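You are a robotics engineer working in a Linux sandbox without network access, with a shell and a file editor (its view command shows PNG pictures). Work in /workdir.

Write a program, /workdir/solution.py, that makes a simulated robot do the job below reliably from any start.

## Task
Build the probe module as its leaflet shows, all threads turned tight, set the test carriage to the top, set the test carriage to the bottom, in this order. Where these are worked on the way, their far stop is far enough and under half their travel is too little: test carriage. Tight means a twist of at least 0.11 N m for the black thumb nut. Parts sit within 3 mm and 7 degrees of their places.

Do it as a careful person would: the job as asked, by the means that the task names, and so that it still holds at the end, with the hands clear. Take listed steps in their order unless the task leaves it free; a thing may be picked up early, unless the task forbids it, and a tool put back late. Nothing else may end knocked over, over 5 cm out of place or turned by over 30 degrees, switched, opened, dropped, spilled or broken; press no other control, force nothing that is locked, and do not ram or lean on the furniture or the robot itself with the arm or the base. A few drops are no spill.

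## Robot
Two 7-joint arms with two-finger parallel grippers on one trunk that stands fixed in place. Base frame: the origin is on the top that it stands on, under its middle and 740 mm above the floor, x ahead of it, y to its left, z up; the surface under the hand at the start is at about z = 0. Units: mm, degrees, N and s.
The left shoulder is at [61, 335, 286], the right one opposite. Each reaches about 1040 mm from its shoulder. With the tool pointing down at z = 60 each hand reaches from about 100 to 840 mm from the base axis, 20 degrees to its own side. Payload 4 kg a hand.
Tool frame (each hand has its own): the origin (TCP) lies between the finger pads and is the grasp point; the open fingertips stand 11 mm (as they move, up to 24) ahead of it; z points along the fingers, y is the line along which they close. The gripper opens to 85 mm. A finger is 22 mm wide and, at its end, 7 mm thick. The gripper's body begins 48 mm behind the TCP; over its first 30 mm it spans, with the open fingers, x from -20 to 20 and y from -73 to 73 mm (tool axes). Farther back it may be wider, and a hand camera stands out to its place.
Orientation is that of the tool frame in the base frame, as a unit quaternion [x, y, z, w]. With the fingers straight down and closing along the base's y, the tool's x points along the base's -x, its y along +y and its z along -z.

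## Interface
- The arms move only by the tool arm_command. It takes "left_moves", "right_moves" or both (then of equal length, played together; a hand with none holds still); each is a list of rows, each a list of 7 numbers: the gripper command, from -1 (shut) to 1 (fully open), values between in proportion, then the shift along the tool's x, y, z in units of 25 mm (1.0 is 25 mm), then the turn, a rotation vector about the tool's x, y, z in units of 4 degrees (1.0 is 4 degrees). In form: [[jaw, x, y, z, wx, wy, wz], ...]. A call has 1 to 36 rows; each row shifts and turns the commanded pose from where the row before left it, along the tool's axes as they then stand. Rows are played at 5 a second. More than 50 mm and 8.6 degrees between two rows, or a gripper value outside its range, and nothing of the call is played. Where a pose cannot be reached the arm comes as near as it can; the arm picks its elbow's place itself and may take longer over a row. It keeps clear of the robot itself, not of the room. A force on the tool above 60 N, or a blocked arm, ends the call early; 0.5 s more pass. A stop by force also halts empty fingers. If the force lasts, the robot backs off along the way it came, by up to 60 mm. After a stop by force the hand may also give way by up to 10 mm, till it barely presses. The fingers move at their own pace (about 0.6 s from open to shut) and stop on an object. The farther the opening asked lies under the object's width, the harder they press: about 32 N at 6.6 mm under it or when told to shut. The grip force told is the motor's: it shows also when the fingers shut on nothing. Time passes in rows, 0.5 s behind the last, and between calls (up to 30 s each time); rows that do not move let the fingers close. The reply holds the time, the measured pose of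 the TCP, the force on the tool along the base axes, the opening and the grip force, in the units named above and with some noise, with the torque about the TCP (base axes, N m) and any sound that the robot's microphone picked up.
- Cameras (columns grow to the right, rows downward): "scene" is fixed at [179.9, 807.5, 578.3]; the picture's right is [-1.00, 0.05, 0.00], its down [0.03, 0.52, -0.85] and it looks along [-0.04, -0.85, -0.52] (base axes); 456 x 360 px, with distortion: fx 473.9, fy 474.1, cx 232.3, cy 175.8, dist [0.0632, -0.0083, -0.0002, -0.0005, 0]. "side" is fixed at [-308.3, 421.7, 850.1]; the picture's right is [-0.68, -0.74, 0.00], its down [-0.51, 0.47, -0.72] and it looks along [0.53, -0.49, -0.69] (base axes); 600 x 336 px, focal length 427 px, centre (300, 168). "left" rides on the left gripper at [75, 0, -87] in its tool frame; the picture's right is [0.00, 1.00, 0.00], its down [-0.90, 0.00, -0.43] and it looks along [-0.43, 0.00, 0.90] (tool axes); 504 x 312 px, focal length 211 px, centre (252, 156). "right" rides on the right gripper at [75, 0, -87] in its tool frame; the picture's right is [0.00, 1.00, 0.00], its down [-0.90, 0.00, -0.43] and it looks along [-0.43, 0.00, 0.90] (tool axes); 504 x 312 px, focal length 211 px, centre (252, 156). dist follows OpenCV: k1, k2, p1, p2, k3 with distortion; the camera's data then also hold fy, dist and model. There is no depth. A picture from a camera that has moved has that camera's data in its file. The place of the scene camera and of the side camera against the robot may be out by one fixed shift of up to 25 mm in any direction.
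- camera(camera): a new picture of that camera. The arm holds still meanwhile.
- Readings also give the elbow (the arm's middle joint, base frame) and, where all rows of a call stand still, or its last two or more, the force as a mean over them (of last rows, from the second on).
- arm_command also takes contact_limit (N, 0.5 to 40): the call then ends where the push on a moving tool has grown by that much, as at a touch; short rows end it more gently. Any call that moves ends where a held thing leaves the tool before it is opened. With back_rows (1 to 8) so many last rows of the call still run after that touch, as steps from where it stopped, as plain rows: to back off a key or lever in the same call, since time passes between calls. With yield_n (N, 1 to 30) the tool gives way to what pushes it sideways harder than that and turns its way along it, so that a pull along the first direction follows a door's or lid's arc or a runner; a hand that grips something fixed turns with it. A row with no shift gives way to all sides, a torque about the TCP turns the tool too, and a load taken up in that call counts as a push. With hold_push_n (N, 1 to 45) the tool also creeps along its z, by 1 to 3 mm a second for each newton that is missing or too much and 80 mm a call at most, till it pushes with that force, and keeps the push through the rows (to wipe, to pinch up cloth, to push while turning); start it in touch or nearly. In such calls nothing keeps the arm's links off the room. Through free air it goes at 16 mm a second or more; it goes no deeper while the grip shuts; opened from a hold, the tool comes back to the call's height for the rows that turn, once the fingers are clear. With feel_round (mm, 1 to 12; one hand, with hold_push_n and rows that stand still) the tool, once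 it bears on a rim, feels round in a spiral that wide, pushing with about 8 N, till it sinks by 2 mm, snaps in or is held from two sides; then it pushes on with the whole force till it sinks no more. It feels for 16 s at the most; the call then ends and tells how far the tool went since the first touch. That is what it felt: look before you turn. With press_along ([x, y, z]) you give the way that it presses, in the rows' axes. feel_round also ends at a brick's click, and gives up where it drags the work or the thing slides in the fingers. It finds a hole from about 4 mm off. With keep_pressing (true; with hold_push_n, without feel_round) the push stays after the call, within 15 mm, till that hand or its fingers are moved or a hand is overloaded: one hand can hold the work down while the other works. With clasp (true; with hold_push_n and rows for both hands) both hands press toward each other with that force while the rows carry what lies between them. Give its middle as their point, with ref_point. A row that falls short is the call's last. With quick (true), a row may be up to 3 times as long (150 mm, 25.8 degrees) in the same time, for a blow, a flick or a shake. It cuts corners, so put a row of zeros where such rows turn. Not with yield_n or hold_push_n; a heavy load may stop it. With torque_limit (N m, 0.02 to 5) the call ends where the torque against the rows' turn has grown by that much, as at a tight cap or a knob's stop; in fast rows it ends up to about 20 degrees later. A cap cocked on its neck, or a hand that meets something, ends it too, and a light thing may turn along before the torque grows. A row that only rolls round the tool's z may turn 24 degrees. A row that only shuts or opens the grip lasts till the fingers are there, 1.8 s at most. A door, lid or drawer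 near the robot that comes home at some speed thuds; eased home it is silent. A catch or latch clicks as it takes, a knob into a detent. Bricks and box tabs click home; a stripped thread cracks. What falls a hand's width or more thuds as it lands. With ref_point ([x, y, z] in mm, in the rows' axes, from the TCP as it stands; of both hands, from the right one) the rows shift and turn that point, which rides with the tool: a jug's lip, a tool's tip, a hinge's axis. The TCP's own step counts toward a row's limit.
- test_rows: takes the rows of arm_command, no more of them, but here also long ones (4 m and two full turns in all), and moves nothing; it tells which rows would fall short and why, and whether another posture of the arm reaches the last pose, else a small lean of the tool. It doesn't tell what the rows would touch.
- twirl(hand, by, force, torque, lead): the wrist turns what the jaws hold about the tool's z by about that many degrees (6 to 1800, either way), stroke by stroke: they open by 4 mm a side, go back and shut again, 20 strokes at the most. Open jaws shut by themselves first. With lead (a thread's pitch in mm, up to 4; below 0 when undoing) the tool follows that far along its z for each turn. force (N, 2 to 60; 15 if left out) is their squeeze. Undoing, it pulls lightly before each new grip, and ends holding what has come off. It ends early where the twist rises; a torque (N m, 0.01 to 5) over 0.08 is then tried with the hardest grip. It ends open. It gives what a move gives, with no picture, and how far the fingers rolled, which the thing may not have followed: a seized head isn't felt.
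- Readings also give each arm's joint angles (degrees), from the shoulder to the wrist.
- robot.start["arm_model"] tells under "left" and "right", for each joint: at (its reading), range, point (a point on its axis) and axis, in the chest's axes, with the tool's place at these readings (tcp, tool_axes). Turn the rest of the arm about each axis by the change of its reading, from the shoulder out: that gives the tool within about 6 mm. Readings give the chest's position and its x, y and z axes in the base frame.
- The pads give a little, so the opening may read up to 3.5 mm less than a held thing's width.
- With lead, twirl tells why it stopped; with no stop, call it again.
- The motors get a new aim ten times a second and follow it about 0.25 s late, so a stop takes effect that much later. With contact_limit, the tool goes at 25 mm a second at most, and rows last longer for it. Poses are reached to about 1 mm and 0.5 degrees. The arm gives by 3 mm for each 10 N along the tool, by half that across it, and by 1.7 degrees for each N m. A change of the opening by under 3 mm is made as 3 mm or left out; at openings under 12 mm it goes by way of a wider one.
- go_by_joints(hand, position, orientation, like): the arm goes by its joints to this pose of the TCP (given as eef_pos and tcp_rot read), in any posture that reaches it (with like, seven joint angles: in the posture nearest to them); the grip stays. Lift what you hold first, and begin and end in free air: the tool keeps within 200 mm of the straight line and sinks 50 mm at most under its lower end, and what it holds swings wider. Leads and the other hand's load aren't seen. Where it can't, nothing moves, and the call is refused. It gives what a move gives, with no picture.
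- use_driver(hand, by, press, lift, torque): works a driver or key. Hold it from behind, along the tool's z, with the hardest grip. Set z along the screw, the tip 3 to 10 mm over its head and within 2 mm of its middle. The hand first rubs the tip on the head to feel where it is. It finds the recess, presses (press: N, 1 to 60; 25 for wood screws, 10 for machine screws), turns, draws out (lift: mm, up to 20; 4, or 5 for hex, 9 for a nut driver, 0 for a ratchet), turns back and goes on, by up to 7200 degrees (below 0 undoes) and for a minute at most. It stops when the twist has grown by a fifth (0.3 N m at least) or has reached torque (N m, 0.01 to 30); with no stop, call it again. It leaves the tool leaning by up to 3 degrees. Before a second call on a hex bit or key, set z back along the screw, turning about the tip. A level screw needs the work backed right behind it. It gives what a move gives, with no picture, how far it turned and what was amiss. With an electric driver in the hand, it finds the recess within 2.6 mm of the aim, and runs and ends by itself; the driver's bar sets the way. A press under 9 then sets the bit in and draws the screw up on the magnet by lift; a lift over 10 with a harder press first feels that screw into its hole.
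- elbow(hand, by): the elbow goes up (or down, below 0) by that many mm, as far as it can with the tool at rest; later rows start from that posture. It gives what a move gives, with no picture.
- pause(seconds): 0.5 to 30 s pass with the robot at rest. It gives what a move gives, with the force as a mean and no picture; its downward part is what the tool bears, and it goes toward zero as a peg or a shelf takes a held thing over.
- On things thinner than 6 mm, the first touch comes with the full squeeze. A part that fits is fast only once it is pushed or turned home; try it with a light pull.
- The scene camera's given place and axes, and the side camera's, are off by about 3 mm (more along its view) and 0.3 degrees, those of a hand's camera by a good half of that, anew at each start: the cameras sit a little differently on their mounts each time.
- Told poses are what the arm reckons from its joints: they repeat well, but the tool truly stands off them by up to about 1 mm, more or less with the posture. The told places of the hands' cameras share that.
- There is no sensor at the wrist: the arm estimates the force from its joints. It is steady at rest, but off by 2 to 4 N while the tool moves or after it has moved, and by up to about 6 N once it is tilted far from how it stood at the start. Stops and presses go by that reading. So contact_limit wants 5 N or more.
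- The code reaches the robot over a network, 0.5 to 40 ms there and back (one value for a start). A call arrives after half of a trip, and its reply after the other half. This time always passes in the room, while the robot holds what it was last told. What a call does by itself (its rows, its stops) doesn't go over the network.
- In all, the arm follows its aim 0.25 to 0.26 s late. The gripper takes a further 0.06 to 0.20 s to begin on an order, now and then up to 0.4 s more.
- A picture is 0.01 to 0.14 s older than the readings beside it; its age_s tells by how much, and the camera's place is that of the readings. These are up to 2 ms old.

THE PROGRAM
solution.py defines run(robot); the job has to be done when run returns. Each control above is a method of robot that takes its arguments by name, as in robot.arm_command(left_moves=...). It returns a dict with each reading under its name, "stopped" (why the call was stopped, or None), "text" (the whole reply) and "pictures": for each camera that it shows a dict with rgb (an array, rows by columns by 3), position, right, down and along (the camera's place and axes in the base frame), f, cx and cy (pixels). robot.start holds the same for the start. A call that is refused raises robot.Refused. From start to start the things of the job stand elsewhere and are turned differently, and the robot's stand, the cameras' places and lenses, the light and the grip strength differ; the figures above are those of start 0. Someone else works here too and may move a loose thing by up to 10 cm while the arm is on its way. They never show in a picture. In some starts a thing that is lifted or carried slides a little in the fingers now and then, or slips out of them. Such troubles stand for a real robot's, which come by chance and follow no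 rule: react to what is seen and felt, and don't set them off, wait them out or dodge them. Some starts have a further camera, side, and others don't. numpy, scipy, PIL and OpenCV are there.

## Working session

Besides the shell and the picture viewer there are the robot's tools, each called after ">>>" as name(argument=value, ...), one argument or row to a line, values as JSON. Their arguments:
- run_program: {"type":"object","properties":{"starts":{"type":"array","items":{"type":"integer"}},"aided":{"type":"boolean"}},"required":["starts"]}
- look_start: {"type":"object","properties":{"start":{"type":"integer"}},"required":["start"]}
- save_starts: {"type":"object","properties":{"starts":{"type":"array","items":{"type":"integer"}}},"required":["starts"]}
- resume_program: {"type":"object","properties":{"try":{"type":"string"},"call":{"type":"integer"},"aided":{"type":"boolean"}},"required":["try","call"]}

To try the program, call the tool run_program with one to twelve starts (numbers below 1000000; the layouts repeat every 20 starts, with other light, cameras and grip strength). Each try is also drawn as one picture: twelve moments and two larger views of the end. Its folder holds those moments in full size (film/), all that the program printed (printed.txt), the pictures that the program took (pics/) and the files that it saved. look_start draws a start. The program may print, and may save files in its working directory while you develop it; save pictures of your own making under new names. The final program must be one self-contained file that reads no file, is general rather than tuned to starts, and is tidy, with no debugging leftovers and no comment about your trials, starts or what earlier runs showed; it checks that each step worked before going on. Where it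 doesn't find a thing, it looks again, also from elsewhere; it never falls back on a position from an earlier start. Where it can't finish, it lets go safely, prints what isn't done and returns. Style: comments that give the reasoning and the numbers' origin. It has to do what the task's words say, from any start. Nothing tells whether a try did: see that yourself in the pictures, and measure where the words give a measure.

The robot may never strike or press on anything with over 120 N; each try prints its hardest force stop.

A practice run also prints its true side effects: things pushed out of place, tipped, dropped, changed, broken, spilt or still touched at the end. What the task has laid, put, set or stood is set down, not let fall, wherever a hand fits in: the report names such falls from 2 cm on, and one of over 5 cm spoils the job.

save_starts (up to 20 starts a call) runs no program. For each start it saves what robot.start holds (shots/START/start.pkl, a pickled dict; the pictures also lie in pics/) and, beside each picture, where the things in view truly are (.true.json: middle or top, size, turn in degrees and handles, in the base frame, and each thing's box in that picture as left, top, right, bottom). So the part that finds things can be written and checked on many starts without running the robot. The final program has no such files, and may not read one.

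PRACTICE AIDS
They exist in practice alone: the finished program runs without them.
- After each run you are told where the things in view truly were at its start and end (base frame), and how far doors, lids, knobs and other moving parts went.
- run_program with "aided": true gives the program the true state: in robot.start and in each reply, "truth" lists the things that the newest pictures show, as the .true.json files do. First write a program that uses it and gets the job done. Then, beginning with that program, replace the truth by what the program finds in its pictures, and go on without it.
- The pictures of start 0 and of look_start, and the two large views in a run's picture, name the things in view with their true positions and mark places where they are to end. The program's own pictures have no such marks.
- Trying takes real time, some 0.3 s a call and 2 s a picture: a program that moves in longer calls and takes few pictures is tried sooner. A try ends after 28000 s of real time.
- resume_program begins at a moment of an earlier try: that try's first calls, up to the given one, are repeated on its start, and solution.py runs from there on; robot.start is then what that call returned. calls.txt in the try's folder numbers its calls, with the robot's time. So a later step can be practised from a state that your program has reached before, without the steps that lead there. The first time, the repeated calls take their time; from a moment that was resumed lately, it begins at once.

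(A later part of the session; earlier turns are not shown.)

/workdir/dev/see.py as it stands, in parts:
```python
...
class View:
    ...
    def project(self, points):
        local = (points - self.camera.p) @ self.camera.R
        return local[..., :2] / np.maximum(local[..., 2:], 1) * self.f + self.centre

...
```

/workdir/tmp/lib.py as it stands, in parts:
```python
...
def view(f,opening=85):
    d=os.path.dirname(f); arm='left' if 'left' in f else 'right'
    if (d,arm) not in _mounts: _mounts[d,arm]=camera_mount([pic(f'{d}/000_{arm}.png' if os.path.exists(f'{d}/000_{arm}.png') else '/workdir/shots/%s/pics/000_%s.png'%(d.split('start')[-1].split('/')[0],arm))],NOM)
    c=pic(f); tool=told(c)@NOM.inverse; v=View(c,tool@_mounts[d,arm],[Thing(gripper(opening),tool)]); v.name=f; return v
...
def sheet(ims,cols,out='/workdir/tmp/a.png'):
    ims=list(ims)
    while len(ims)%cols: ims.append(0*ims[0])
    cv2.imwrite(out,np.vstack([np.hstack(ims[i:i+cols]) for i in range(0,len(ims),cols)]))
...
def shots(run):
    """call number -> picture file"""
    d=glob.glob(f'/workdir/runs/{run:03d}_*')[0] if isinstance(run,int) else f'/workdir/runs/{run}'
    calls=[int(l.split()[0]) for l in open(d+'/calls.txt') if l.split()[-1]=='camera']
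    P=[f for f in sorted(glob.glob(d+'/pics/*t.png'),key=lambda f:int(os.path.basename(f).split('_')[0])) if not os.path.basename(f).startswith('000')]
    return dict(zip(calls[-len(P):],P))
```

View /workdir/tmp/a.png

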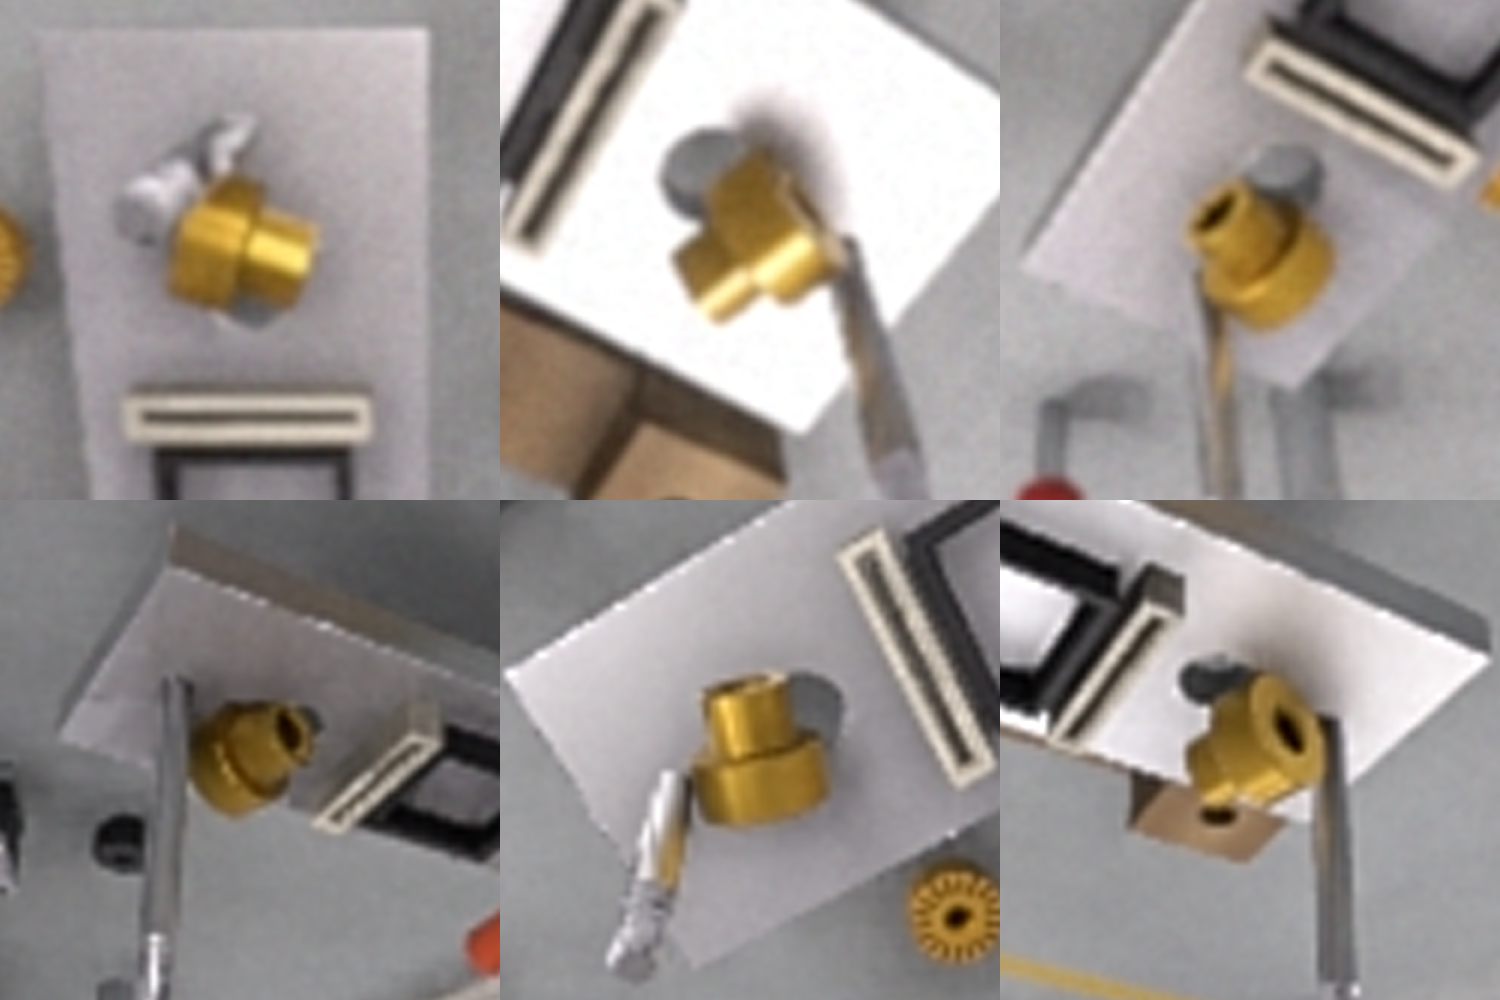

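```bash
cd /workdir && cat dev/find.py
```

```text
# ----------------------------------------------------------------------------- finding things

# Hue and its leeway in degrees, and the saturation from which it counts; both are taken against the bench's grey.
HUES = {"red": (4, 14, 0.25), "wood": (31, 8, 0.2), "yellow": (36.5, 6, 0.3), "brass": (43.5, 6, 0.3),
        "green": (85, 45, 0.1), "blue": (-138, 25, 0.1), "paper": (27, 35, 0.045)}
# The lightness, against the bench's, at which a grey begins to count, and at which it counts in full.
GREYS = {"black": (0.68, 0.45), "dark": (0.9, 0.55), "steel": (0.3, 0.55), "white": (1.0, 1.15)}


def ramp(value, none, full):
    return np.clip((value - none) / (full - none), 0, 1)


class Cues:
    """A view read for paints and for level edges, leaving out the pixels that show a known thing."""

    def __init__(self, view, things, floor=0.0):
        self.view = view
        rays = view.rays[1::3, 1::3].reshape(-1, 3)
        spots = view.camera.p + rays * (floor + 8 - view.camera.p[2]) / np.minimum(rays[:, 2:], -0.1)
        bare = (rays[:, 2] < -0.1) & in_sight(view.camera.p, spots, view.own + things)
        self.bare = cv2.resize(bare.reshape(-1, view.size[0] // 3).astype(np.float32), view.size.tolist())
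        grey = np.median(view.rgb[self.bare >= self.bare.max() / 2], axis=0)
        r, g, b = cv2.split(cv2.GaussianBlur(view.rgb, (0, 0), 0.8) / grey)
        self.light, warm, leafy = (r + g + b) / 3, r - (g + b) / 2, 0.866 * (g - b)
        self.hue = np.degrees(np.arctan2(leafy, warm))
        self.saturation = np.hypot(warm, leafy) / (self.light + 0.15)
        self.layers = {}

    def likeness(self, cue, where=...):
        """How much each pixel looks like a paint (0 to 1), or like a level edge with that heading (-1 to 1)."""
        light, saturation = self.light[where], self.saturation[where]
        if cue in HUES:
            hue, leeway, least = HUES[cue]
            return ramp(np.abs(wrap(self.hue[where] - hue)), 1.5 * leeway, leeway / 2) * ramp(saturation, 0.6 * least, 1.3 * least)
        if cue in GREYS:
            return ramp(saturation, 0.25, 0.12) * ramp(light, *GREYS[cue])
        if cue == "odd":
            return np.maximum(ramp(saturation, 0.1, 0.2), ramp(np.abs(light - 1), 0.15, 0.3))
        return self.view.level_grain[where] @ np.float32([np.cos(np.radians(2 * cue)), np.sin(np.radians(2 * cue))])

    @cached_property
    def crisp(self):
        """The share of sharp edges about each pixel of the bare bench."""
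        return cv2.blur(np.linalg.norm(self.view.grain, axis=2) ** 3 * self.bare ** 4, (7, 7))

    def layer(self, cue):
        """The likeness where the bench is bare, and that mask, as one picture."""
        if cue not in self.layers:
            self.layers[cue] = np.dstack([self.likeness(cue) * self.bare, self.bare]).astype(np.float32)
        return self.layers[cue]


def votes(cues, probes, step, size):
    """How well some probes (a point and its cue) are borne out when shifted to each cell of a level grid."""
    total = np.zeros((size[1], size[0], 2), np.float32)
    for picture in cues:
        view = picture.view
        lens = np.array([[view.f, 0, view.centre[0]], [0, view.f, view.centre[1]], [0, 0, 1]]) @ view.camera.R.T
        for point, cue in probes:
            homography = lens @ np.column_stack([step * X, step * Y, point - view.camera.p])
            total += cv2.warpPerspective(picture.layer(cue), homography, size, flags=cv2.WARP_INVERSE_MAP | cv2.INTER_LINEAR)
    return total[..., 0] / (total[..., 1] + 0.4 * len(probes))


def probes_from_above(shape, pose):
    """The paints that show from above, and two dozen points on the upper level edges with their rough headings."""
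    eye = pose.inverse @ (pose.p + 2000 * UP)
    points, ways = shape.outline(eye)
    ways, height = ways @ pose.R.T, (pose @ points)[:, 2] - (pose @ shape.skin)[:, 2].min()
    keep = (shape.hit(eye, points, -0.5).min(1) > 1) & (np.abs(ways[:, 2]) < 0.5) & (height > 0.4 * height.max())
    headings = np.round(np.degrees(np.arctan2(ways[:, 1], ways[:, 0])) / 22.5) % 8 * 22.5
    edges = list(zip(pose @ points[keep], headings[keep]))[::keep.sum() // 24 + 1]
    return [(pose @ point, paint) for point, paint in shape.paints(eye)], edges


def grid_step(shape):
    return 2.5 if shape.radius < 40 else min(shape.radius / 8, 15)


def guesses(cues, shape, rest, yaws, area, count, others):
    """The poses within an area (two corners) at which a shape that rests like this stands out most."""
    step = grid_step(shape)
    size = tuple(int(n) for n in (area[1] - area[0]) / step + 1)
    poses = [Pose([*area[0], 0], turn(UP, yaw)) @ rest for yaw in yaws]
    scores = []
    for pose in poses:
        paints, edges = probes_from_above(shape, pose)
        score = votes(cues, paints, step, size)
        # Edges are about 3 mm wide in the pictures; a coarser grid would step over them.
        scores.append(np.sqrt(score * np.maximum(votes(cues, edges, step, size), 0)) if step < 3 else score)
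    scores = np.array(scores)
    best = scores.max(0)
    best = cv2.GaussianBlur(best, (0, 0), 0.6) - 0.8 * cv2.GaussianBlur(best, (0, 0), 5)
    rows, columns = np.nonzero((best == cv2.dilate(best, np.ones((9, 9)))) & (best > 0.08))
    order = np.argsort(-best[rows, columns])
    peaks = [poses[scores[:, j, i].argmax()].shifted([step * i, step * j, 0]) for j, i in zip(rows[order], columns[order])]
    return [pose for pose in peaks if all(other.distance(pose @ shape.middle) > 0 for other in others)][:count]


def paint_share(thing, cues, others):
    """How far the thing has its own paints, where they show."""
    likeness = defaultdict(list)
    for picture in cues:
        found = thing.shape.paints(thing.pose.inverse @ picture.view.camera.p)
        for paint in {paint for _, paint in found}:
            points = thing.pose @ [point for point, its in found if its == paint]
            columns, rows = picture.view.project(points[picture.view.shows(points, others)]).round().astype(int).T
            likeness[paint] += picture.likeness(paint, (rows, columns)).tolist()
    return np.mean([np.mean(values) for values in likeness.values() if values] or 0.0)


def crispness(thing, cues, others):
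    """How many sharp edges there are about a thing: over 0.25 for a real one, under 0.2 for a shadow."""
    found = []
    for picture in cues:
        points = thing.pose @ thing.shape.skin
        columns, rows = picture.view.project(points[picture.view.shows(points, others)]).round().astype(int).T
        found += picture.crisp[rows, columns].tolist()
    return np.mean(found) if found else 0.0


def exposure(thing, view, others):
    """The share of a thing that a view shows."""
    return view.shows(thing.pose @ thing.shape.skin, others).mean()


def framed(thing, view):
    """The share of a thing that lies within a picture's borders."""
    return view.inside(view.project(thing.pose @ thing.shape.skin)).mean()


def shows_plainly(view, thing, others):
    """Whether a view would leave no doubt about a thing: it is near, hardly hidden, and not seen edge-on."""
    pixels = cv2.contourArea(cv2.convexHull(view.project(thing.pose @ thing.shape.skin).astype(np.float32)))
    return np.linalg.norm(view.camera.p - thing.middle) < 290 and pixels > 150 and exposure(thing, view, others) > 0.7


def appraise(thing, cues, others, search, swing):
    """Fits a thing to the six pictures that show it best, and scores (up to 1) how well edges and paints bear it out."""
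    shown = np.array([exposure(thing, picture.view, others) for picture in cues])
    worth = shown / [np.linalg.norm(picture.view.camera.p - thing.middle) for picture in cues]
    cues = [cues[i] for i in np.argsort(-worth)[:6] if shown[i]]
    views = [picture.view.suited_to(thing) for picture in cues]
    # A thing that stands has its height from the bench; one that lies may be propped up a little.
    spread = [4, 4, *([2, 4, 4] if thing.aloft else [0.7, 2, 2] if thing.askew else [0.01] * 3), 5 if swing else 0.01]
    thing.pose = refine(thing, views, others, spread, search=search, swing=swing)
    if search > 10:
        thing.pose = refine(thing, views, others, spread, search=search / 3, swing=swing / 3)
    outline = match(thing, views, others)[0] * evenness(thing, views, others)
    return outline * (0.3 + 0.7 * paint_share(thing, cues, others)) * ramp(shown.max(), -0.2, 0.5)


def tumbles(kind, step):
    """Turns about `step` degrees apart that cover the ways in which a dropped part may come to rest."""
    for tilt in np.arange(0, {COVER: 30, SPRING: 90, TUBE: 90}.get(kind, 180) + step / 2, step):
        for heading in np.linspace(0, 360, round(360 * abs(np.sin(np.radians(tilt))) / step) or 1, endpoint=False):
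            for spin in np.arange(0, min(kind.period, 180) or 1, step):
                yield turn(UP, heading) @ turn(Y, tilt) @ turn(UP, spin)


def wild_guesses(cues, kind, spot, others, count):
    """The poses, at any height and any angle, at which a part that has fallen onto a spot stands out most."""
    body, step = kind.shape.solids[0], max(2.5, kind.shape.radius / 15)
    span = np.arange(-90, 91, step)
    centres = lattice(span, span, np.arange(step / 2, STUD_TOP + 35, step)) + spot * [1, 1, 0]
    # It rests on something, and it has its paint wherever it is seen from.
    room = np.min([thing.distance(centres) for thing in others if thing.distance(spot) < 250], 0)
    centres = centres[(room > 0) & (np.minimum(room, centres[:, 2]) < kind.shape.radius + 5)]
    paint, seen, grains = np.zeros(len(centres)), np.full(len(centres), 0.3), []
    for picture in cues:
        view = picture.view.suited_to(Thing(kind.shape, Pose(spot)))
        scale = view.f / np.linalg.norm(spot - view.camera.p)
        likeness = cv2.GaussianBlur(picture.likeness(body.paint), (0, 0), 3 * scale)
        shown = view.shows(centres, others)
        paint[shown] += likeness[tuple(view.project(centres[shown]).round().astype(int).T[::-1])]
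        seen += shown
        # Edges that known things account for are left out, and the others widened to the grid's step.
        novel = np.ones(view.rgb.shape[:2], np.float32)
        for thing in others:
            for pixel in view.outline(thing, [other for other in others if other is not thing]).pixels:
                cv2.circle(novel, pixel.round().astype(int).tolist(), 2, 0.3, -1)
        grains.append((view, cv2.GaussianBlur(view.grain * novel[..., None], (0, 0), step * scale / 2)))
    paint = paint / seen * (seen > 2)
    merit = paint / paint.max() - np.linalg.norm((centres - spot)[:, :2], axis=1) / 200
    keep = np.argsort(-merit)[:25000 if body.paint in ("steel", "white") else 2500]
    found = []
    for R in tumbles(kind, max(10, np.degrees(2.5 * step / kind.shape.radius))):
        pose, score = Pose(centres[keep[0]] - R @ body.centre, R), 0
        for view, grain in grains:
            edges = view.outline(Thing(kind.shape, pose))
            if len(edges.points):
                edges = Edges(*(column[::len(column) // 30 + 1] for column in edges))
                score = score + view.agreement(edges, centres[keep] - centres[keep[0]], grain).mean(1)
        score = score * (0.3 + 0.7 * paint[keep])
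        found.append((score.max(), Pose(centres[keep[score.argmax()]] - R @ body.centre, R)))
    return [pose for _, pose in sorted(found, key=lambda pair: -pair[0])[:count]]


def mirage(part, other, cues):
    """Whether a part may be another at the wrong depth, as a nut passes for a tube: their tops coincide in all the pictures."""
    apart = max(np.linalg.norm(picture.view.project(part.top) - picture.view.project(other.top)) for picture in cues)
    return apart < 4 and not part.overlaps(other)


def square(middle, half):
    return np.asarray(middle)[:2] + [[-half], [half]]


def support(point, things, height=30.0):
    """The height of what a part would stand on under a point; low down, that is the holder or the column's foot."""
    above, below = np.array([*point[:2], height]), np.array([[*point[:2], 0.0]])
    share = min(thing.shape.hit(thing.pose.inverse @ above, thing.pose.inverse @ below).min() for thing in things)
    return height * max(0.0, 1 - share)


# Scores: a hint is worth a closer look; a part that is seen plainly from nearby scores more than SURE.
HINT, LIKELY, SURE = 0.17, 0.32, 0.42
REACHED = np.array([[-30.0, -480.0], [680.0, 480.0]])    # the part of the bench that the hands reach


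class Bench:
    """What is known to be on the bench."""

    def __init__(self, robot_things):
        self.fixed = list(robot_things)
        self.stand = self.carriage = None
        self.seated = []
        self.sightings = []

    def find_stand(self, views):
        """Finds the test stand and the leaflets; tells whether the stand was found."""
        def best(shape, yaws, area, others):
            cues = [Cues(view, others) for view in views]
            found = [Thing(shape, pose) for pose in guesses(cues, shape, Pose(), yaws, area, 3, others)]
            found = [(appraise(thing, cues, others, 30, 12), thing) for thing in found]
            note('big',[(round(float(s),2),t.pose.p.round().tolist(),round(t.pose.yaw,1)) for s,t in found])  #dbg
            found = [(score, thing) for score, thing in found if all(other.distance(thing.middle) > 20 for other in others if other.shape is shape)]
            score, thing = max(found, key=lambda pair: pair[0], default=(0, None))
            return thing if score > LIKELY else None

        stand = best(STAND, np.arange(0, 360.0, 15), REACHED, self.fixed)
        if stand:
            self.stand = Pose(stand.pose.p * [1, 1, 0], turn(UP, stand.pose.yaw))
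            self.carriage = Thing(CARRIAGE, self.stand)
            self.fixed += [Thing(COLUMN, self.stand), Thing(WALLS, self.stand)]
            # Leaflets face the robot, and stand partly out of its reach.
            while leaflet := best(LEAFLET, np.arange(-45, 46.0, 15), REACHED * [1.1, 1.55], self.steady):
                self.fixed.append(leaflet)
        return bool(stand)

    @property
    def steady(self):
        return self.fixed + [self.carriage] + self.seated

    @property
    def raised(self):
        return self.carriage.pose.p[2]

    def move_carriage(self, pose):
        change, self.carriage.pose = pose @ self.carriage.pose.inverse, pose
        for part in self.seated:
            part.pose = change @ part.pose

    def by_carriage(self, part):
        """Whether a part is so near the carriage's track that raising the carriage gives a hand more room."""
        return not part.aloft and CARRIAGE.distance(self.stand.inverse @ part.middle) < 90

    def seated_at(self, kind, x):
        return next((part for part in self.seated if part.kind is kind and abs((self.stand.inverse @ part.pose.p)[0] - x) < 10), None)

    def seat(self, part, x):
        """Takes note that a part is on its way home at x; it is given the pose that it has there."""
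        yaw = part.pose.yaw - self.stand.yaw
        yaw -= wrap(yaw, min(part.kind.period, 180) or 1)
        part.pose, part.views = self.carriage.pose @ Pose([x, 0, part.kind.seat], turn(UP, yaw)), []
        self.seated.append(part)

    def wanted(self, kind):
        """How many of a kind are yet to be built in."""
        return sum(step[0] is kind for step in STEPS) - sum(part.kind is kind for part in self.seated) + (kind is HOLDER)

    @property
    def loose(self):
        """The sightings that are believed, best first: none where a better one is, and spare ones only where likely."""
        chosen, ranked = [], sorted(self.sightings, key=lambda part: -part.score)
        for spare in (False, True):
            for part in ranked:
                needed = part.kind is STRANGER or sum(other.kind is part.kind for other in chosen) < self.wanted(part.kind)
                if (needed or spare and part.score > LIKELY) and not any(map(part.overlaps, chosen)):
                    chosen.append(part)
        return chosen

    def things(self, *but):
        return [thing for thing in self.steady + self.loose if thing not in but]

    def best(self, kind):
        """The part of a kind to take next: one that has tumbled, or else the one that is seen best."""
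        return min((part for part in self.loose if part.kind is kind), key=lambda part: not part.views, default=None)

    def update(self, views, area, sought=None):
        """Reads some views for what stands within an area, in place of what was thought to stand where they show."""
        others, before = self.steady, self.loose

        def in_view(part):
            screens = others + [other for other in before if not other.overlaps(part)]
            within = (area[0] < part.middle[:2]).all() and (part.middle[:2] < area[1]).all()
            return within and any(framed(part, view) > 0.9 and exposure(part, view, screens) > 0.45 for view in views)

        stale = [part for part in self.sightings if in_view(part) and not part.views]
        self.sightings = [part for part in self.sightings if part not in stale]
        # The large things go first, since they hide the small ones.
        for kinds in ([HOLDER, COVER], [BUSH, PLUNGER, SPRING, BOARD, MOTOR, WHEEL, NUT, TUBE, STRANGER]):
            cues = [Cues(view, others) for view in views]
            for kind in [kind for kind in kinds if self.wanted(kind) or kind is STRANGER]:
                self.weigh([Part(kind, part.pose, part.score) for part in stale if part.kind is kind], cues, others)
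                for tipped in (0, *kind.rests):
                    likely = sum(part.kind is kind and part.score > LIKELY for part in self.sightings)
                    if not tipped or kind is sought or likely < self.wanted(kind):
                        self.weigh(self.proposals(kind, tipped, cues, area, others), cues, others)
            others = others + [part for part in self.loose if part.kind in kinds and part.score > LIKELY]

    def find_fallen(self, kind, views, spot):
        """Reads views from several sides for a part that has fallen onto a spot. It may even have dropped into its seat."""
        before = [part for part in self.loose if part.score > LIKELY]
        self.update(views, square(spot, 200), kind)
        others = self.steady + [part for part in self.loose if part.score > LIKELY and any(map(part.overlaps, before))]
        level = [part.pose for part in self.sightings if part.kind is kind and part not in others and part.score > LIKELY]
        seats = [x for its, x in STEPS if its is kind and not self.seated_at(kind, x)]
        cues, found = [Cues(view, self.steady) for view in views], []
        poses = [self.carriage.pose @ Pose([x, 0, z]) for x in seats for z in np.linspace(kind.seat, kind.mouth, 4)]
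        for pose in level + poses + wild_guesses(cues, kind, spot, others, 24):
            part = Part(kind, pose)
            part.pose = refine(part, [view.suited_to(part) for view in views], others, [3, 3, 3, 6, 6, 6], search=2.4)
            # It neither hangs in the air nor lies in the bench.
            gap = min(part.foot, clearance(kind.shape, [part.pose], others)[0])
            if part.foot > -3 and gap < 4:
                part.score = appraise(part, cues, others, 1.6, 0.1)
                found.append(part)
        part = max(found, key=lambda part: part.score, default=None)
        note('FOUND',*([kind.name,(self.stand.inverse@part.middle).round(1),round(part.pose.tilt),round(part.pose.yaw),round(part.score,2),'foot',round(part.foot,1),'level',len(level),'next',max([round(q.score,2) for q in found if angle(q.pose.z,part.pose.z)>25 or not q.overlaps(part)]+[0]),part.middle.round(1),true(kind.name,part.middle)] if part else ['nothing']))  #dbg
        if not part or part.score < 0.28:
            return
        self.sightings = [other for other in self.sightings if other in others or not other.overlaps(part)]
        local = self.carriage.pose.inverse @ part.pose
        for x in seats:
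            square_on = local.tilt < 7 and abs(wrap(local.yaw, min(kind.period, 180) or 1)) < 7
            if square_on and np.hypot(local.p[0] - x, local.p[1]) < 2.5 and kind.seat - 3 < local.p[2] < kind.mouth + 2:
                return self.seat(part, x)
        # What rests on the bench in one of the usual ways is known better by that than by its own fit.
        tipped = min((0, *kind.rests), key=lambda tipped: abs(tipped - part.pose.tilt))
        if abs(part.foot) < 2 and abs(tipped - part.pose.tilt) < 6 and not (kind is BOARD and not tipped):
            axis = np.cross(part.pose.z, UP)
            part.pose = Pose(part.pose.p, turn(unit(axis), part.pose.tilt - tipped) @ part.pose.R)
            part.pose = part.pose.shifted(-part.foot * UP)
        else:
            part.views = views
        part.score = max(part.score, SURE) + 0.2
        self.sightings.append(part)

    def confirm(self, part, views):
        """Fits a part to close views; tells whether it is still there in the last, and no other kind fits better."""
        cues, others = [Cues(view, self.steady) for view in part.views + views], self.things(part)
        score = appraise(part, cues, others, 3, 3 if part.lying or part.kind.period else 0)
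        foot = Pose([*part.middle[:2], part.foot])
        rivals = [appraise(Part(kind, foot), cues, others, 5, 0) for kind in (BUSH, PLUNGER, SPRING, WHEEL, TUBE, NUT)
                  if kind is not part.kind and self.wanted(kind)]
        note('  near',round(score,2),np.round(rivals,2),match(part, views[-1:], others),part.middle.round(1),round(part.pose.tilt,1),round(part.pose.yaw,1),true(part.kind.name,part.middle))  #dbg
        still_there = match(part, [views[-1].suited_to(part)], others)[0] >= score * exposure(part, views[-1], others) / 2
        return still_there and score * self.credit(part) > (0.25 if part.views else max([LIKELY, *rivals]))

    def credit(self, part):
        """Next door has look-alikes, which score up to 0.45; what is seen there has to do better than they."""
        return 0.65 if (self.stand.inverse @ part.middle)[1] > NEXT_DOOR else 1.0

    def proposals(self, kind, tipped, cues, area, others):
        if kind is BOARD and not tipped:
            # On edge it shows too little to be searched for, and stands only in its holder.
            return [Part(kind, holder.pose) for holder in others if holder.shape is HOLDER.shape]
        yaws = np.arange(0, 360 if tipped % 180 else kind.period or 1, 15.0)
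        count = (40 if kind is STRANGER else 8) if len(cues) > 2 else (8 if kind is STRANGER else 3)
        poses = guesses(cues, kind.shape, resting(kind, tipped), yaws, area, count, others)
        # One of our parts can only have been stood next door, and at most 100 mm in.
        border = np.inf if kind is STRANGER else NEXT_DOOR + 100 * (not tipped)
        return [Part(kind, pose.shifted(support(pose @ kind.shape.middle, others) * UP))
                for pose in poses if (self.stand.inverse @ pose.p)[1] < border]

    def weigh(self, parts, cues, others):
        """Keeps those of these parts, newly proposed or seen before, that the pictures bear out."""
        for part in parts:
            plain = any(shows_plainly(picture.view, part, others) for picture in cues)
            if part.kind is STRANGER:
                # It just loses to any part that may be in its place.
                part.score = SURE if plain else HINT
                keep = paint_share(part, cues, others) > 0.65 and crispness(part, cues, others) > 0.22
            else:
                before = part.pose
                score = appraise(part, cues, others, 2 * grid_step(part.shape), 12 if part.lying or part.kind.period else 0)
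                score *= self.credit(part) * max(framed(part, picture.view) for picture in cues)
                # What was sure is given up only for good reason: it is also what the hands keep clear of.
                keep = score > 0.25 or not plain if part.score > SURE else score > (SURE if plain else HINT)
                # Lying, a round part is much like any small block; upside down, much like itself.
                score *= 0.8 if part.lying else 0.93 if part.pose.tilt > 90 else 1
                if max(score,part.score)>.25 and len(cues)<3: note('     seen',part.kind.name,part.middle.round(1),round(part.pose.tilt),round(part.pose.yaw),round(score,2),round(part.score,2),plain)  #dbg
                # A poor view does not overrule a good one.
                if not plain and score < 0.75 * part.score:
                    part.pose = before
                part.score = max(score, (0.92 if score > HINT else 0.75) * part.score)
            if any(other.score > part.score and mirage(part, other, cues) for other in self.sightings):
                continue
            rivals = [other for other in self.sightings if other.kind is part.kind and other.overlaps(part)]
            if keep and all(part.score > other.score for other in rivals):
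                self.sightings = [other for other in self.sightings if other not in rivals] + [part]
```

```bash
cd /workdir && cat dev/see.py; sed -n 558,582p dev/job.py; cat runs/036_start24/printed.txt | tail -5; cat dev/ft.py dev/e14.py
```

```text
# ----------------------------------------------------------------------------- seeing

def finger_edges():
    """The sharp edges of the wide-open fingers and of the palm, in the tool frame."""
    lines = [((11, 44, 7.6), (11, 49, 7.6)), ((-9, 42.85, 11.15), (7, 42.85, 11.2)), ((-11, 42.85, -24), (-11, 42.85, 8)),
             ((11, 44.2, -24), (11, 44.15, 7)), ((11, 49.4, -24), (11, 49.4, 0)), ((11, 45, -26.45), (11, 49, -26.45)),
             ((12, 8.5, -49.6), (12, 14.5, -49.6)), ((12, 1.5, -51.25), (12, 6.5, -49.9))]
    return joined([stroke(np.multiply(a, [1, side, 1]), np.multiply(b, [1, side, 1]), 1.2) for a, b in lines for side in (1, -1)])


def in_sight(eye, points, things):
    """Which points can be seen from an eye past these things."""
    seen = np.ones(len(points), bool)
    if things and len(points):
        middles = np.array([thing.middle for thing in things]) - eye
        along = np.maximum(middles @ unit(points - eye).T, 0)
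        passing = (middles ** 2).sum(1)[:, None] - along ** 2
        for thing, near in zip(things, passing < np.square([[thing.shape.radius + 2] for thing in things])):
            near &= seen
            if near.any():
                back = thing.pose.inverse
                seen[near] = thing.shape.hit(back @ eye, back @ points[near], 0.7).min(1) > 1
    return seen


Edges = namedtuple("Edges", "points pixels normals")


class View:
    """A picture, the true place of the camera that took it, and the hand that shows in it."""

    def __init__(self, picture, camera, own=()):
        self.picture, self.camera, self.own = picture, camera, list(own)
        self.rgb, self.f = np.asarray(picture["rgb"], np.float32), picture["f"]
        self.centre = np.array([picture["cx"], picture["cy"]]) - 0.5    # the told centre counts from the pixels' corner
        self.size = np.array(self.rgb.shape[1::-1])
        self.filled = {}

    def suited_to(self, thing):
        """The view in which a thing shows as one body: the bright gaps between a spring's coils are filled."""
        radius = min(round(thing.shape.mesh / 2 * self.f / np.linalg.norm(thing.middle - self.camera.p)), 6)
        if radius and radius not in self.filled:
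            rgb = cv2.morphologyEx(self.rgb, cv2.MORPH_OPEN, cv2.getStructuringElement(cv2.MORPH_ELLIPSE, (2 * radius + 1,) * 2))
            self.filled[radius] = View({**self.picture, "rgb": rgb}, self.camera, self.own)
        return self.filled.get(radius, self)

    def project(self, points):
        local = (points - self.camera.p) @ self.camera.R
        return local[..., :2] / np.maximum(local[..., 2:], 1) * self.f + self.centre

    def inside(self, pixels):
        return ((pixels > 3) & (pixels < self.size - 4)).all(-1)

    def shows(self, points, others=()):
        """Which points lie in the picture with neither the hand nor one of the other things before them."""
        seen = self.inside(self.project(points))
        seen[seen] = in_sight(self.camera.p, points[seen], [*self.own, *others])
        return seen

    def edges(self, points, ways):
        """Edge points in the picture; those of edges that point at the camera are left out."""
        pixels = self.project(points)
        along = self.project(points + 0.1 * ways) - pixels
        keep = np.linalg.norm(along, axis=1) * np.linalg.norm(points - self.camera.p, axis=1) > 0.03 * self.f
        return Edges(points[keep], pixels[keep], unit(along[keep])[:, ::-1] * [1, -1])

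    def outline(self, thing, others=()):
        eye = thing.pose.inverse @ self.camera.p
        points, ways = thing.shape.outline(eye)
        seen = thing.shape.hit(eye, points).min(1) > 1
        points, ways = thing.pose @ points[seen], ways[seen] @ thing.pose.R.T
        seen = self.shows(points, others)
        return self.edges(points[seen], ways[seen])

    @cached_property
    def gradient(self):
        smooth = cv2.GaussianBlur(self.rgb, (0, 0), 0.6)
        return cv2.Scharr(smooth, -1, 1, 0) / 32, cv2.Scharr(smooth, -1, 0, 1) / 32

    @cached_property
    def faint(self):
        """The gradient below which an edge is not told from grain and soft shadows: three times the usual one."""
        gx, gy = self.gradient
        return float(np.sqrt(9 * np.median((gx * gx + gy * gy).sum(2)) + 4))

    @cached_property
    def grain(self):
        """The edge direction at each pixel as (cos, sin) of twice its angle, fading where the edge is faint."""
        gx, gy = self.gradient
        xx, yy, xy = (gx * gx).sum(2), (gy * gy).sum(2), (gx * gy).sum(2)
        return np.dstack([xx - yy, 2 * xy]) / (xx + yy + self.faint ** 2)[..., None]

    @cached_property
    def rays(self):
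        """The sight line of each pixel, in the base frame."""
        pixels = (np.dstack(np.meshgrid(*map(np.arange, self.size))) - self.centre) / self.f
        return (pixels @ self.camera.R[:, :2].T + self.camera.z).astype(np.float32)

    @cached_property
    def level_grain(self):
        """The same for the heading that each pixel's edge has in the room if it is a level one."""
        across = np.arctan2(self.grain[..., 1], self.grain[..., 0]) / 2
        along = np.dstack([-np.sin(across), np.cos(across)]) @ self.camera.R[:, :2].T
        level = along * self.rays[..., 2:] - self.rays * along[..., 2:]
        twice = 2 * np.arctan2(level[..., 1], level[..., 0])
        return (np.dstack([np.cos(twice), np.sin(twice)]) * np.linalg.norm(self.grain, axis=2, keepdims=True)).astype(np.float32)

    def agreement(self, edges, shifts, grain=None):
        """For each shift of a thing, how well (-1 to 1) each of its edge points lies on an edge of its own direction."""
        nx, ny = edges.normals.T
        found = sample(self.grain if grain is None else grain, self.project(edges.points + shifts[:, None]))
        return found[..., 0] * (nx * nx - ny * ny) + found[..., 1] * 2 * nx * ny

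    def offsets(self, edges, reach):
        """How far along its normal each point has to go to the picture's nearest edge, and how sure that edge is."""
        steps = np.arange(-reach - 0.5, reach + 0.6, 0.25)
        where = edges.pixels[:, None] + steps[:, None] * edges.normals[:, None]
        gx, gy = (sample(g, where, cv2.INTER_CUBIC) for g in self.gradient)
        nx, ny = edges.normals.T[..., None, None]
        across, along = np.linalg.norm(gx * nx + gy * ny, axis=2), np.linalg.norm(gx * ny - gy * nx, axis=2)
        middle = across[:, 2:-2]
        peak = (middle >= across[:, 1:-3]) & (middle > across[:, 3:-1]) & (middle > 2 * along[:, 2:-2])
        merit = peak * np.sqrt(middle) * np.exp(-(steps[2:-2] / reach) ** 2)
        best = merit.argmax(1) + 2
        before, top, after = (across[np.arange(len(best)), best + k] for k in (-2, 0, 2))
        between = np.clip((before - after) / 2 / np.minimum(before - 2 * top + after, -1e-6), -1, 1)
        return steps[best] + between / 2, (merit.max(1) > 0) * top ** 2 / (top ** 2 + 4 * self.faint ** 2)


def sample(image, pixels, how=cv2.INTER_LINEAR):
    return cv2.remap(image, pixels.astype(np.float32), None, how)


def fit(pose, edges_at, views, spread, axes=np.eye(3), reaches=(3, 2, 1.5, 1.5)):
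    """Moves a pose till the edges that `edges_at(pose, view)` gives lie on the pictures' edges.

    `spread` is how far off the pose may be: mm along the `axes`, then degrees about them.
    """
    prior = np.diag(1 / np.square(spread, dtype=float))
    step = np.zeros(6)
    fitted = pose
    for reach in reaches:
        normal, pull = prior.copy(), -prior @ step
        for view in views:
            edges = edges_at(fitted, view)
            if len(edges.points) < 4:
                continue
            offset, sure = view.offsets(edges, reach)
            # An edge is good to 0.3 px, and some four neighbouring points share their error.
            weight = sure / (1 + (offset / (0.3 * reach)) ** 2) ** 2 / (4 * 0.3 ** 2)
            local = view.camera.inverse @ edges.points
            slope = np.column_stack([edges.normals, -(edges.normals * local[:, :2]).sum(1) / local[:, 2]])
            slope = slope * view.f / local[:, 2:] @ view.camera.R.T
            jacobian = np.hstack([slope @ axes, np.radians(np.cross(edges.points - fitted.p, slope) @ axes)])
            normal += jacobian.T @ (jacobian * weight[:, None])
            pull += jacobian.T @ (weight * offset)
        step += np.linalg.solve(normal, pull)
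        fitted = Pose(pose.p + axes @ step[:3], turn(axes @ step[3:], 1) @ pose.R)
    return fitted


def camera_mount(pictures, nominal):
    """Where a hand's camera truly sits on the tool, from where the open fingers show in its pictures."""
    points, ways = finger_edges()
    points, ways = nominal.inverse @ points, ways @ nominal.R
    views = [View(picture, Pose()) for picture in pictures]
    # The mount is off by about 1 mm across the view, 2 mm along it and 0.1 degrees.
    shifts = lattice(np.arange(-4, 4.1, 0.5), np.arange(-4, 4.1, 0.5), np.arange(-7, 7.1))
    score = sum(view.agreement(view.edges(points, ways), shifts).mean(1) for view in views)
    seen = fit(Pose(shifts[score.argmax()]), lambda pose, view: view.edges(pose @ points, ways), views,
               [1, 1, 2, 0.1, 0.1, 0.1])
    return nominal @ seen.inverse


def match(thing, views, others=(), shifts=np.zeros((1, 3))):
    """For each shift of a thing, the share of its outline that the pictures bear out; a mere glimpse counts for less."""
    total, count = np.zeros(len(shifts)), 0
    for view in views:
        edges = view.outline(thing, others)
        n = len(edges.points)
        if n:
            every = n // 60 + 1 if len(shifts) > 1 else 1
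            total += n * view.agreement(Edges(*(column[::every] for column in edges)), shifts).mean(1)
            count += n
    return total / max(count, 50)


def evenness(thing, views, others):
    """1 if a thing's outline is borne out in every direction, down to 0 if not: two parallel lines do not make a tube."""
    directions = turn(UP, np.arange(0, 180.0, 45))[:, :2, 0]
    worst = usual = 0.0
    for view in views:
        edges = view.outline(thing, others)
        if len(edges.points):
            borne = view.agreement(edges, np.zeros((1, 3)))[0]
            weights = (directions @ edges.normals.T) ** 4
            worst += len(borne) * ((weights @ borne + 3 * borne.mean()) / (weights.sum(1) + 3)).min()
            usual += borne.sum()
    # A real thing's worst direction is borne out about three quarters as well as its usual one.
    return np.sqrt(np.clip(worst / max(0.75 * usual, 1), 0, 1))


def refine(thing, views, others, spread, axes=np.eye(3), search=4.0, swing=0.0):
    """The thing's pose by these pictures, looked for within `search` mm and `swing` degrees of its present one."""
    step = max(0.8, search / 6)
    shifts = lattice(*[np.arange(-search, search + 0.1, step) if s > 1 else [0] for s in spread[:3]]) @ axes.T
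    turns = int(np.radians(swing) * thing.shape.radius / step / 1.5)
    tries = []
    for yaw in np.arange(-turns, turns + 1) * swing / max(turns, 1):
        turned = turn(axes[:, 2], yaw) @ thing.pose.R
        pose = Pose(thing.middle - turned @ thing.shape.middle, turned)
        scores = match(Thing(thing.shape, pose), views, others, shifts) - 1e-4 * (np.linalg.norm(shifts, axis=1) + abs(yaw))
        tries.append((scores.max(), pose.shifted(shifts[scores.argmax()])))
    start = max(tries, key=lambda t: t[0])[1]
    return fit(start, lambda pose, view: view.outline(Thing(thing.shape, pose), others), views, spread, axes)
            before = bench.carriage.pose
            self.sight_stand(views)
            _, above, home = [bench.carriage.pose @ before.inverse @ pose for pose in plan.route]
            arm.slide(above)
            if not self.insert(arm, home):
                arm.ease()
                arm.slide(Pose([*arm.pose.p[:2], above.p[2]], above.R), pace=(10, 8))
                continue
            bench.seat(self.let_go(arm, plan.opening), x)
            return arm.slide(Pose([*arm.pose.p[:2], above.p[2]], arm.aim.R), pace=(15, 8))
        self.set_aside(arm)
        raise Trouble(f"the {kind.name} would not go into its place")

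    def press_home(self, part, excess):
        """Pushes a part the last of its way with the shut fingertips."""
        options = []
        for yaw in np.arange(0, 360.0, 15):
            touch = Pose(part.top + (fingertip(0) + 1) * UP, pointing(yaw))
            options.append(Option(0, [touch.shifted(max(HOVER - part.top[2], excess + 15) * UP), touch], 0))
        plan = cheapest(options, self.arms, self.bench.things(part))
        if not plan:
            raise Trouble(f"the fingers cannot get at the {part.kind.name}")
        arm, (above, touch) = plan.arm, plan.route
        self.begin(plan)
        arm.set_opening(0)
practice: too many calls

NAMES={'brass guide bush':BUSH,'red probe plunger':PLUNGER,'blue coil spring':SPRING,'green sensor board':BOARD,'small square motor':MOTOR,'spacer tube':TUBE,'white module cover':COVER,'yellow encoder wheel':WHEEL,'black thumb nut':NUT}
def from_truth(job,T):
    T=T['things'] if isinstance(T,dict) else T; b=job.bench; get=lambda k:[t for t in T if t['name']==k]
    c=get('test carriage')[0]['centre']; b.stand=Pose([round((c[0]-69.7)/5)*5,c[1]+2,0]); b.carriage=Thing(CARRIAGE,b.stand)
    b.fixed+=[Thing(COLUMN,b.stand),Thing(WALLS,b.stand)]+[Thing(LEAFLET,Pose([*l['centre'][:2],0],turn(UP,l['yaw']+90.))@Pose([-96.5,0,0])) for l in get('probe module leaflet')]
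    for k,K in NAMES.items():
        for t in get(k):
            if t.get('tilt',0)<5: b.sightings.append(Part(K,Pose([*t['centre'][:2],max(0,t['foot_top_z'][0])],turn(UP,t['yaw']+(90. if K in(COVER,BOARD) else 0.))),.8))
    B=[p for p in b.sightings if p.kind is BOARD]; h=get('wooden parts holder')
    if B and h:
        B=B[0]
        if np.linalg.norm((B.pose@np.array([-44.,0,0]))[:2]-h[0]['centre'][:2])>30: B.pose=B.pose.turned(180.)
        b.sightings.append(Part(HOLDER,B.pose,.8))
def quick_pick(job,kind,x):
    b=job.bench; part=b.best(kind)
    if not part: return None
    plan,tipped=job.plan_pick(part,x)
    if not plan or tipped is not None: return None
    arm=plan.arm; job.begin(plan); far,near,tool=plan.route
    arm.slide(near,back(tool,30)); arm.slide(tool,pace=(10,8)); arm.set_opening(0); b.sightings.remove(part)
    if arm.opening<width(kind)-4: arm.set_opening(plan.opening); arm.slide(far); return None
    arm.part=part; arm.grip=tool.inverse@part.pose; rise=(17 if kind is BOARD else 2)*UP
    arm.slide(tool.shifted(rise),back(tool,50).shifted(rise),pace=(8,8)); arm.slide(back(tool,120).shifted(rise)); return arm
def quick_place(job,arm,x):
    b=job.bench; kind=arm.part.kind; plan=job.plan_place(arm,kind,arm.grip,x,b.things()); job.begin(plan); _,above,home=plan.route
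    arm.slide(above); ok=job.insert(arm,home); part=job.let_go(arm,plan.opening)
    part.pose=b.carriage.pose@Pose([x,0,kind.seat],(b.carriage.pose.inverse@home@arm.grip).R); b.seated.append(part)
    arm.slide(Pose([*arm.pose.p[:2],above.p[2]],arm.aim.R),pace=(15,8))
    if kind is WHEEL: job.press_home(part,2)
    return ok
def next_case():
    import os,glob,json
    for f in sorted(glob.glob('/workdir/tmp/cases/*.json')):
        try: os.rename(f,f+'.used'); return json.load(open(f+'.used'))
        except OSError: pass
class INJ: count=None; rnd=None; where=None
_call=Arm.call
def _drop(arm,control,**k):
    if arm.part and INJ.where:
        b=INJ.job.bench; local=b.stand.inverse@(arm.pose@arm.grip).p; rows=k.get(arm.name+'_moves'); f=INJ.rnd.uniform(.25,1)
        moving=rows and any(np.abs(r[1:4]).max()>.02 for r in rows)
        here={'lift':moving and local[2]>20 and 'contact_limit' not in k,'travel':control=='go_by_joints','beside':moving and abs(local[2]-HOVER)<4 and np.abs(np.array(rows)[:,1:4].sum(0)).max()>1.5 and 'contact_limit' not in k,
              'descent':moving and 'contact_limit' in k and local[2]>HOVER-5}[INJ.where]
        if here:
            where,INJ.where=INJ.where,None; jaw=(width(arm.part.kind)+5)/42.5-1; key=arm.name+'_moves'
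            if rows:
                rows=[list(r) for r in rows if np.abs(r[1:]).max()>0]
                if where=='descent': rows=rows[:max(1,int(len(rows)*f*.6))]
                else: rows=[[r[0],*(np.array(r[1:])/2).tolist()] for r in rows for _ in (0,1)]; rows=rows[:max(1,round(len(rows)*f))]
                rows[-1][0]=jaw
            else:
                q=arm.joints+f*(np.array(k['like'])-arm.joints); p,R=arm.chain.forward(q)[:2]; arm.go(Pose(p[0],R[0]),q)
                rows=[[jaw if i else -1,*INJ.v,0,0,0,0] for i in range(3)]
            arm.link.call('arm_command',**{key:rows+[[jaw,0,0,0,0,0,0]]*2+[[-1,0,0,0,0,0,0]]*2})
            part,arm.part,arm.aim=arm.part,None,arm.pose; part.pose=arm.pose@arm.grip
            note('INJECT',part.kind.name,where,(b.stand.inverse@part.middle).round())
            raise Dropped(part)
    return _call(arm,control,**k)
Arm.call=_drop
_ff=Bench.find_fallen
def _kept(b,kind,views,spot):
    keep('falls',dict(kind=kind.name,at=spot,mode='',truth=[t for t in DBG.truth if kind.name.split()[-1] in t['name']],stand=b.stand.p,seated=[(p.kind.name,p.pose.p,p.pose.R) for p in b.seated],
         loose=[(p.kind.name,p.pose.p,p.pose.R) for p in b.loose if p.kind is not STRANGER],fixed=[(t.pose.p,t.pose.R) for t in b.fixed if t.shape is LEAFLET],
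         views=[dict(picture={k:v.picture[k] for k in('rgb','f','cx','cy')},camera=(v.camera.p,v.camera.R),tool=(v.tool.p,v.tool.R)) for v in views]))
    _ff(b,kind,views,spot)
Bench.find_fallen=_kept

MAX_TROUBLES=8
def run(robot):
    import os; INJ.rnd=rnd=np.random.default_rng(int.from_bytes(os.urandom(4),'little')); case=next_case(); note('CASE',case)
    job=INJ.job=Job(robot); b=job.bench; from_truth(job,robot.start['truth'])
    try:
        for i,(kind,x) in enumerate(STEPS[:case['first']+len(case['drops'])]):
            if i<case['first']:
                try:
                    if arm:=quick_pick(job,kind,x): quick_place(job,arm,x); job.checked.append(b.seated[-1]); continue
                except Dropped as e: job.fallen.append(e.part); job.recover()
            else: INJ.where=case['drops'][i-case['first']]; INJ.v=rnd.normal(0,.3,2).tolist()
            for _ in range(5):
                if any(s in job.to_build for s in STEPS[:i+1]): save(job); job.persist(job.build_on)
            if i>=case['first']: note('DONE',kind.name,(kind,x) not in job.to_build)
    except Trouble as e: note('FAILED',e)
```

```bash
cd /workdir && export OMP_NUM_THREADS=1 && cat > tmp/t90.py <<'E'
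from lib import *
import sys
S=shots('036_start24')
ks=sorted(S); print(ks)
ims=[]
for k,at in [(97,(302,-89,14)),(101,(302,-89,14)),(105,(302,-89,14)),(110,(302,-89,14)),(114,(302,-89,14)),(116,(302,-89,14)),(139,(185,83,14)),(141,(185,83,14)),(165,(184,215,21)),(167,(184,215,21)),(293,(184,215,21)),(295,(184,215,21))]:
    v=view(S[k]); c=v.project(np.array(at,float))
    s=5; M=np.array([[s,0,190-s*c[0]],[0,s,190-s*c[1]]])
    ims.append(cv2.warpAffine(v.rgb[...,::-1].astype(np.uint8),M,(380,380),flags=cv2.INTER_CUBIC))
sheet(ims,4)
E
cd tmp && python t90.py; cat falls.py t83.py
```

```text
[79, 81, 85, 88, 97, 101, 105, 110, 114, 116, 120, 123, 127, 139, 141, 145, 148, 153, 165, 167, 171, 174, 177, 179, 190, 193, 208, 214, 219, 223, 228, 232, 234, 238, 241, 247, 259, 261, 265, 268, 273, 276, 281, 293, 295, 299, 302, 305]
from lib import *
KINDS={k.name:k for k in (BUSH,PLUNGER,SPRING,BOARD,MOTOR,WHEEL,TUBE,COVER,NUT,HOLDER)}
def falls(pat='*'):
    for f in sorted(glob.glob(f'/workdir/runs/{pat}/falls.pkl')):
        with open(f,'rb') as h:
            while True:
                try: d=pickle.load(h)
                except EOFError: break
                d['run']=f.split('/')[-2]; d['kind']=KINDS[d['kind']]
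                b=Bench([Thing(MAST,Pose())]+[Thing(ARM_FOOT,Pose([61,y,286])) for y in(335,-335)]); b.stand=Pose(d['stand']); b.carriage=Thing(CARRIAGE,b.stand)
                b.fixed+=[Thing(COLUMN,b.stand),Thing(WALLS,b.stand)]+[Thing(LEAFLET,Pose(*p)) for p in d['fixed']]
                b.seated=[Part(KINDS[k],Pose(p,R),.8) for k,p,R in d['seated']]; b.sightings=[Part(KINDS[k],Pose(p,R),.8) for k,p,R in d['loose']]
                V=[]
                for v in d['views']:
                    w=View(v['picture'],Pose(*v['camera']),[Thing(gripper(60),Pose(*v['tool']))]); V.append(w)
                d['views']=V; d['bench']=b
                T=[t for t in d['truth'] if not any(np.linalg.norm(p.middle-t['centre'])<4 for p in b.seated+b.sightings)]
                d['true']=T[0] if T else None
                yield d
if __name__=='__main__':
    ims=[]
    for d in falls(sys.argv[1]):
        t=d['true']; print(d['run'],d['kind'].name,t)
        c=Thing(Shape([rod(38,-25,25)],10),Pose(t['centre'] if t else [*d['at'][:2],60]))
        ims+=[overlay(v,[],crop=c,size=180) for v in d['views']]
    sheet(ims,8)
from falls import *
ims=[]
D=list(falls(sys.argv[1])); sel=list(map(int,sys.argv[2:])) or range(len(D))
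for i in sel:
    d=D[i]; t=d['true']; b=d['bench']; k=d['kind']
    if not t or np.abs(np.subtract(t['centre'],d['at'])[:2]).max()>68: continue
    t0=time.process_time(); others=b.things(); cues=[Cues(v,b.steady) for v in d['views']]
    spot=np.array([*d['at'][:2],65.]); G=wild_guesses(cues,k,spot,others,20); t1=time.process_time()
    R=[]
    for g in G:
        p=Part(k,g); p.pose=refine(p,[c.view.suited_to(p) for c in cues],others,[3,3,3,6,6,6],search=2.4)
        p.score=appraise(p,cues,others,1.6,0.1); R.append(p)
    j=np.argmax([p.score for p in R]); p=R[j]; wrong=[q for q in R if np.linalg.norm(q.middle-p.middle)>5 or angle(q.pose.z,p.pose.z)>25]
    print(i,k.name,'t %.0f+%.0f'%(t1-t0,time.process_time()-t1),'rank',j,'score %.2f'%p.score,'wrong %.2f'%max([q.score for q in wrong]+[0]),'err',(p.middle-t['centre']).round(1),'tilt %.0f/%d'%(p.pose.tilt,t['tilt']),'gap %.1f'%min(p.foot,clearance(k.shape,[p.pose],others)[0]),flush=True)
    ims+=[overlay(v,[p],crop=p,size=180) for v in d['views']]
sheet(ims,8,'/workdir/tmp/%s.png'%os.environ.get('O','a'))
```

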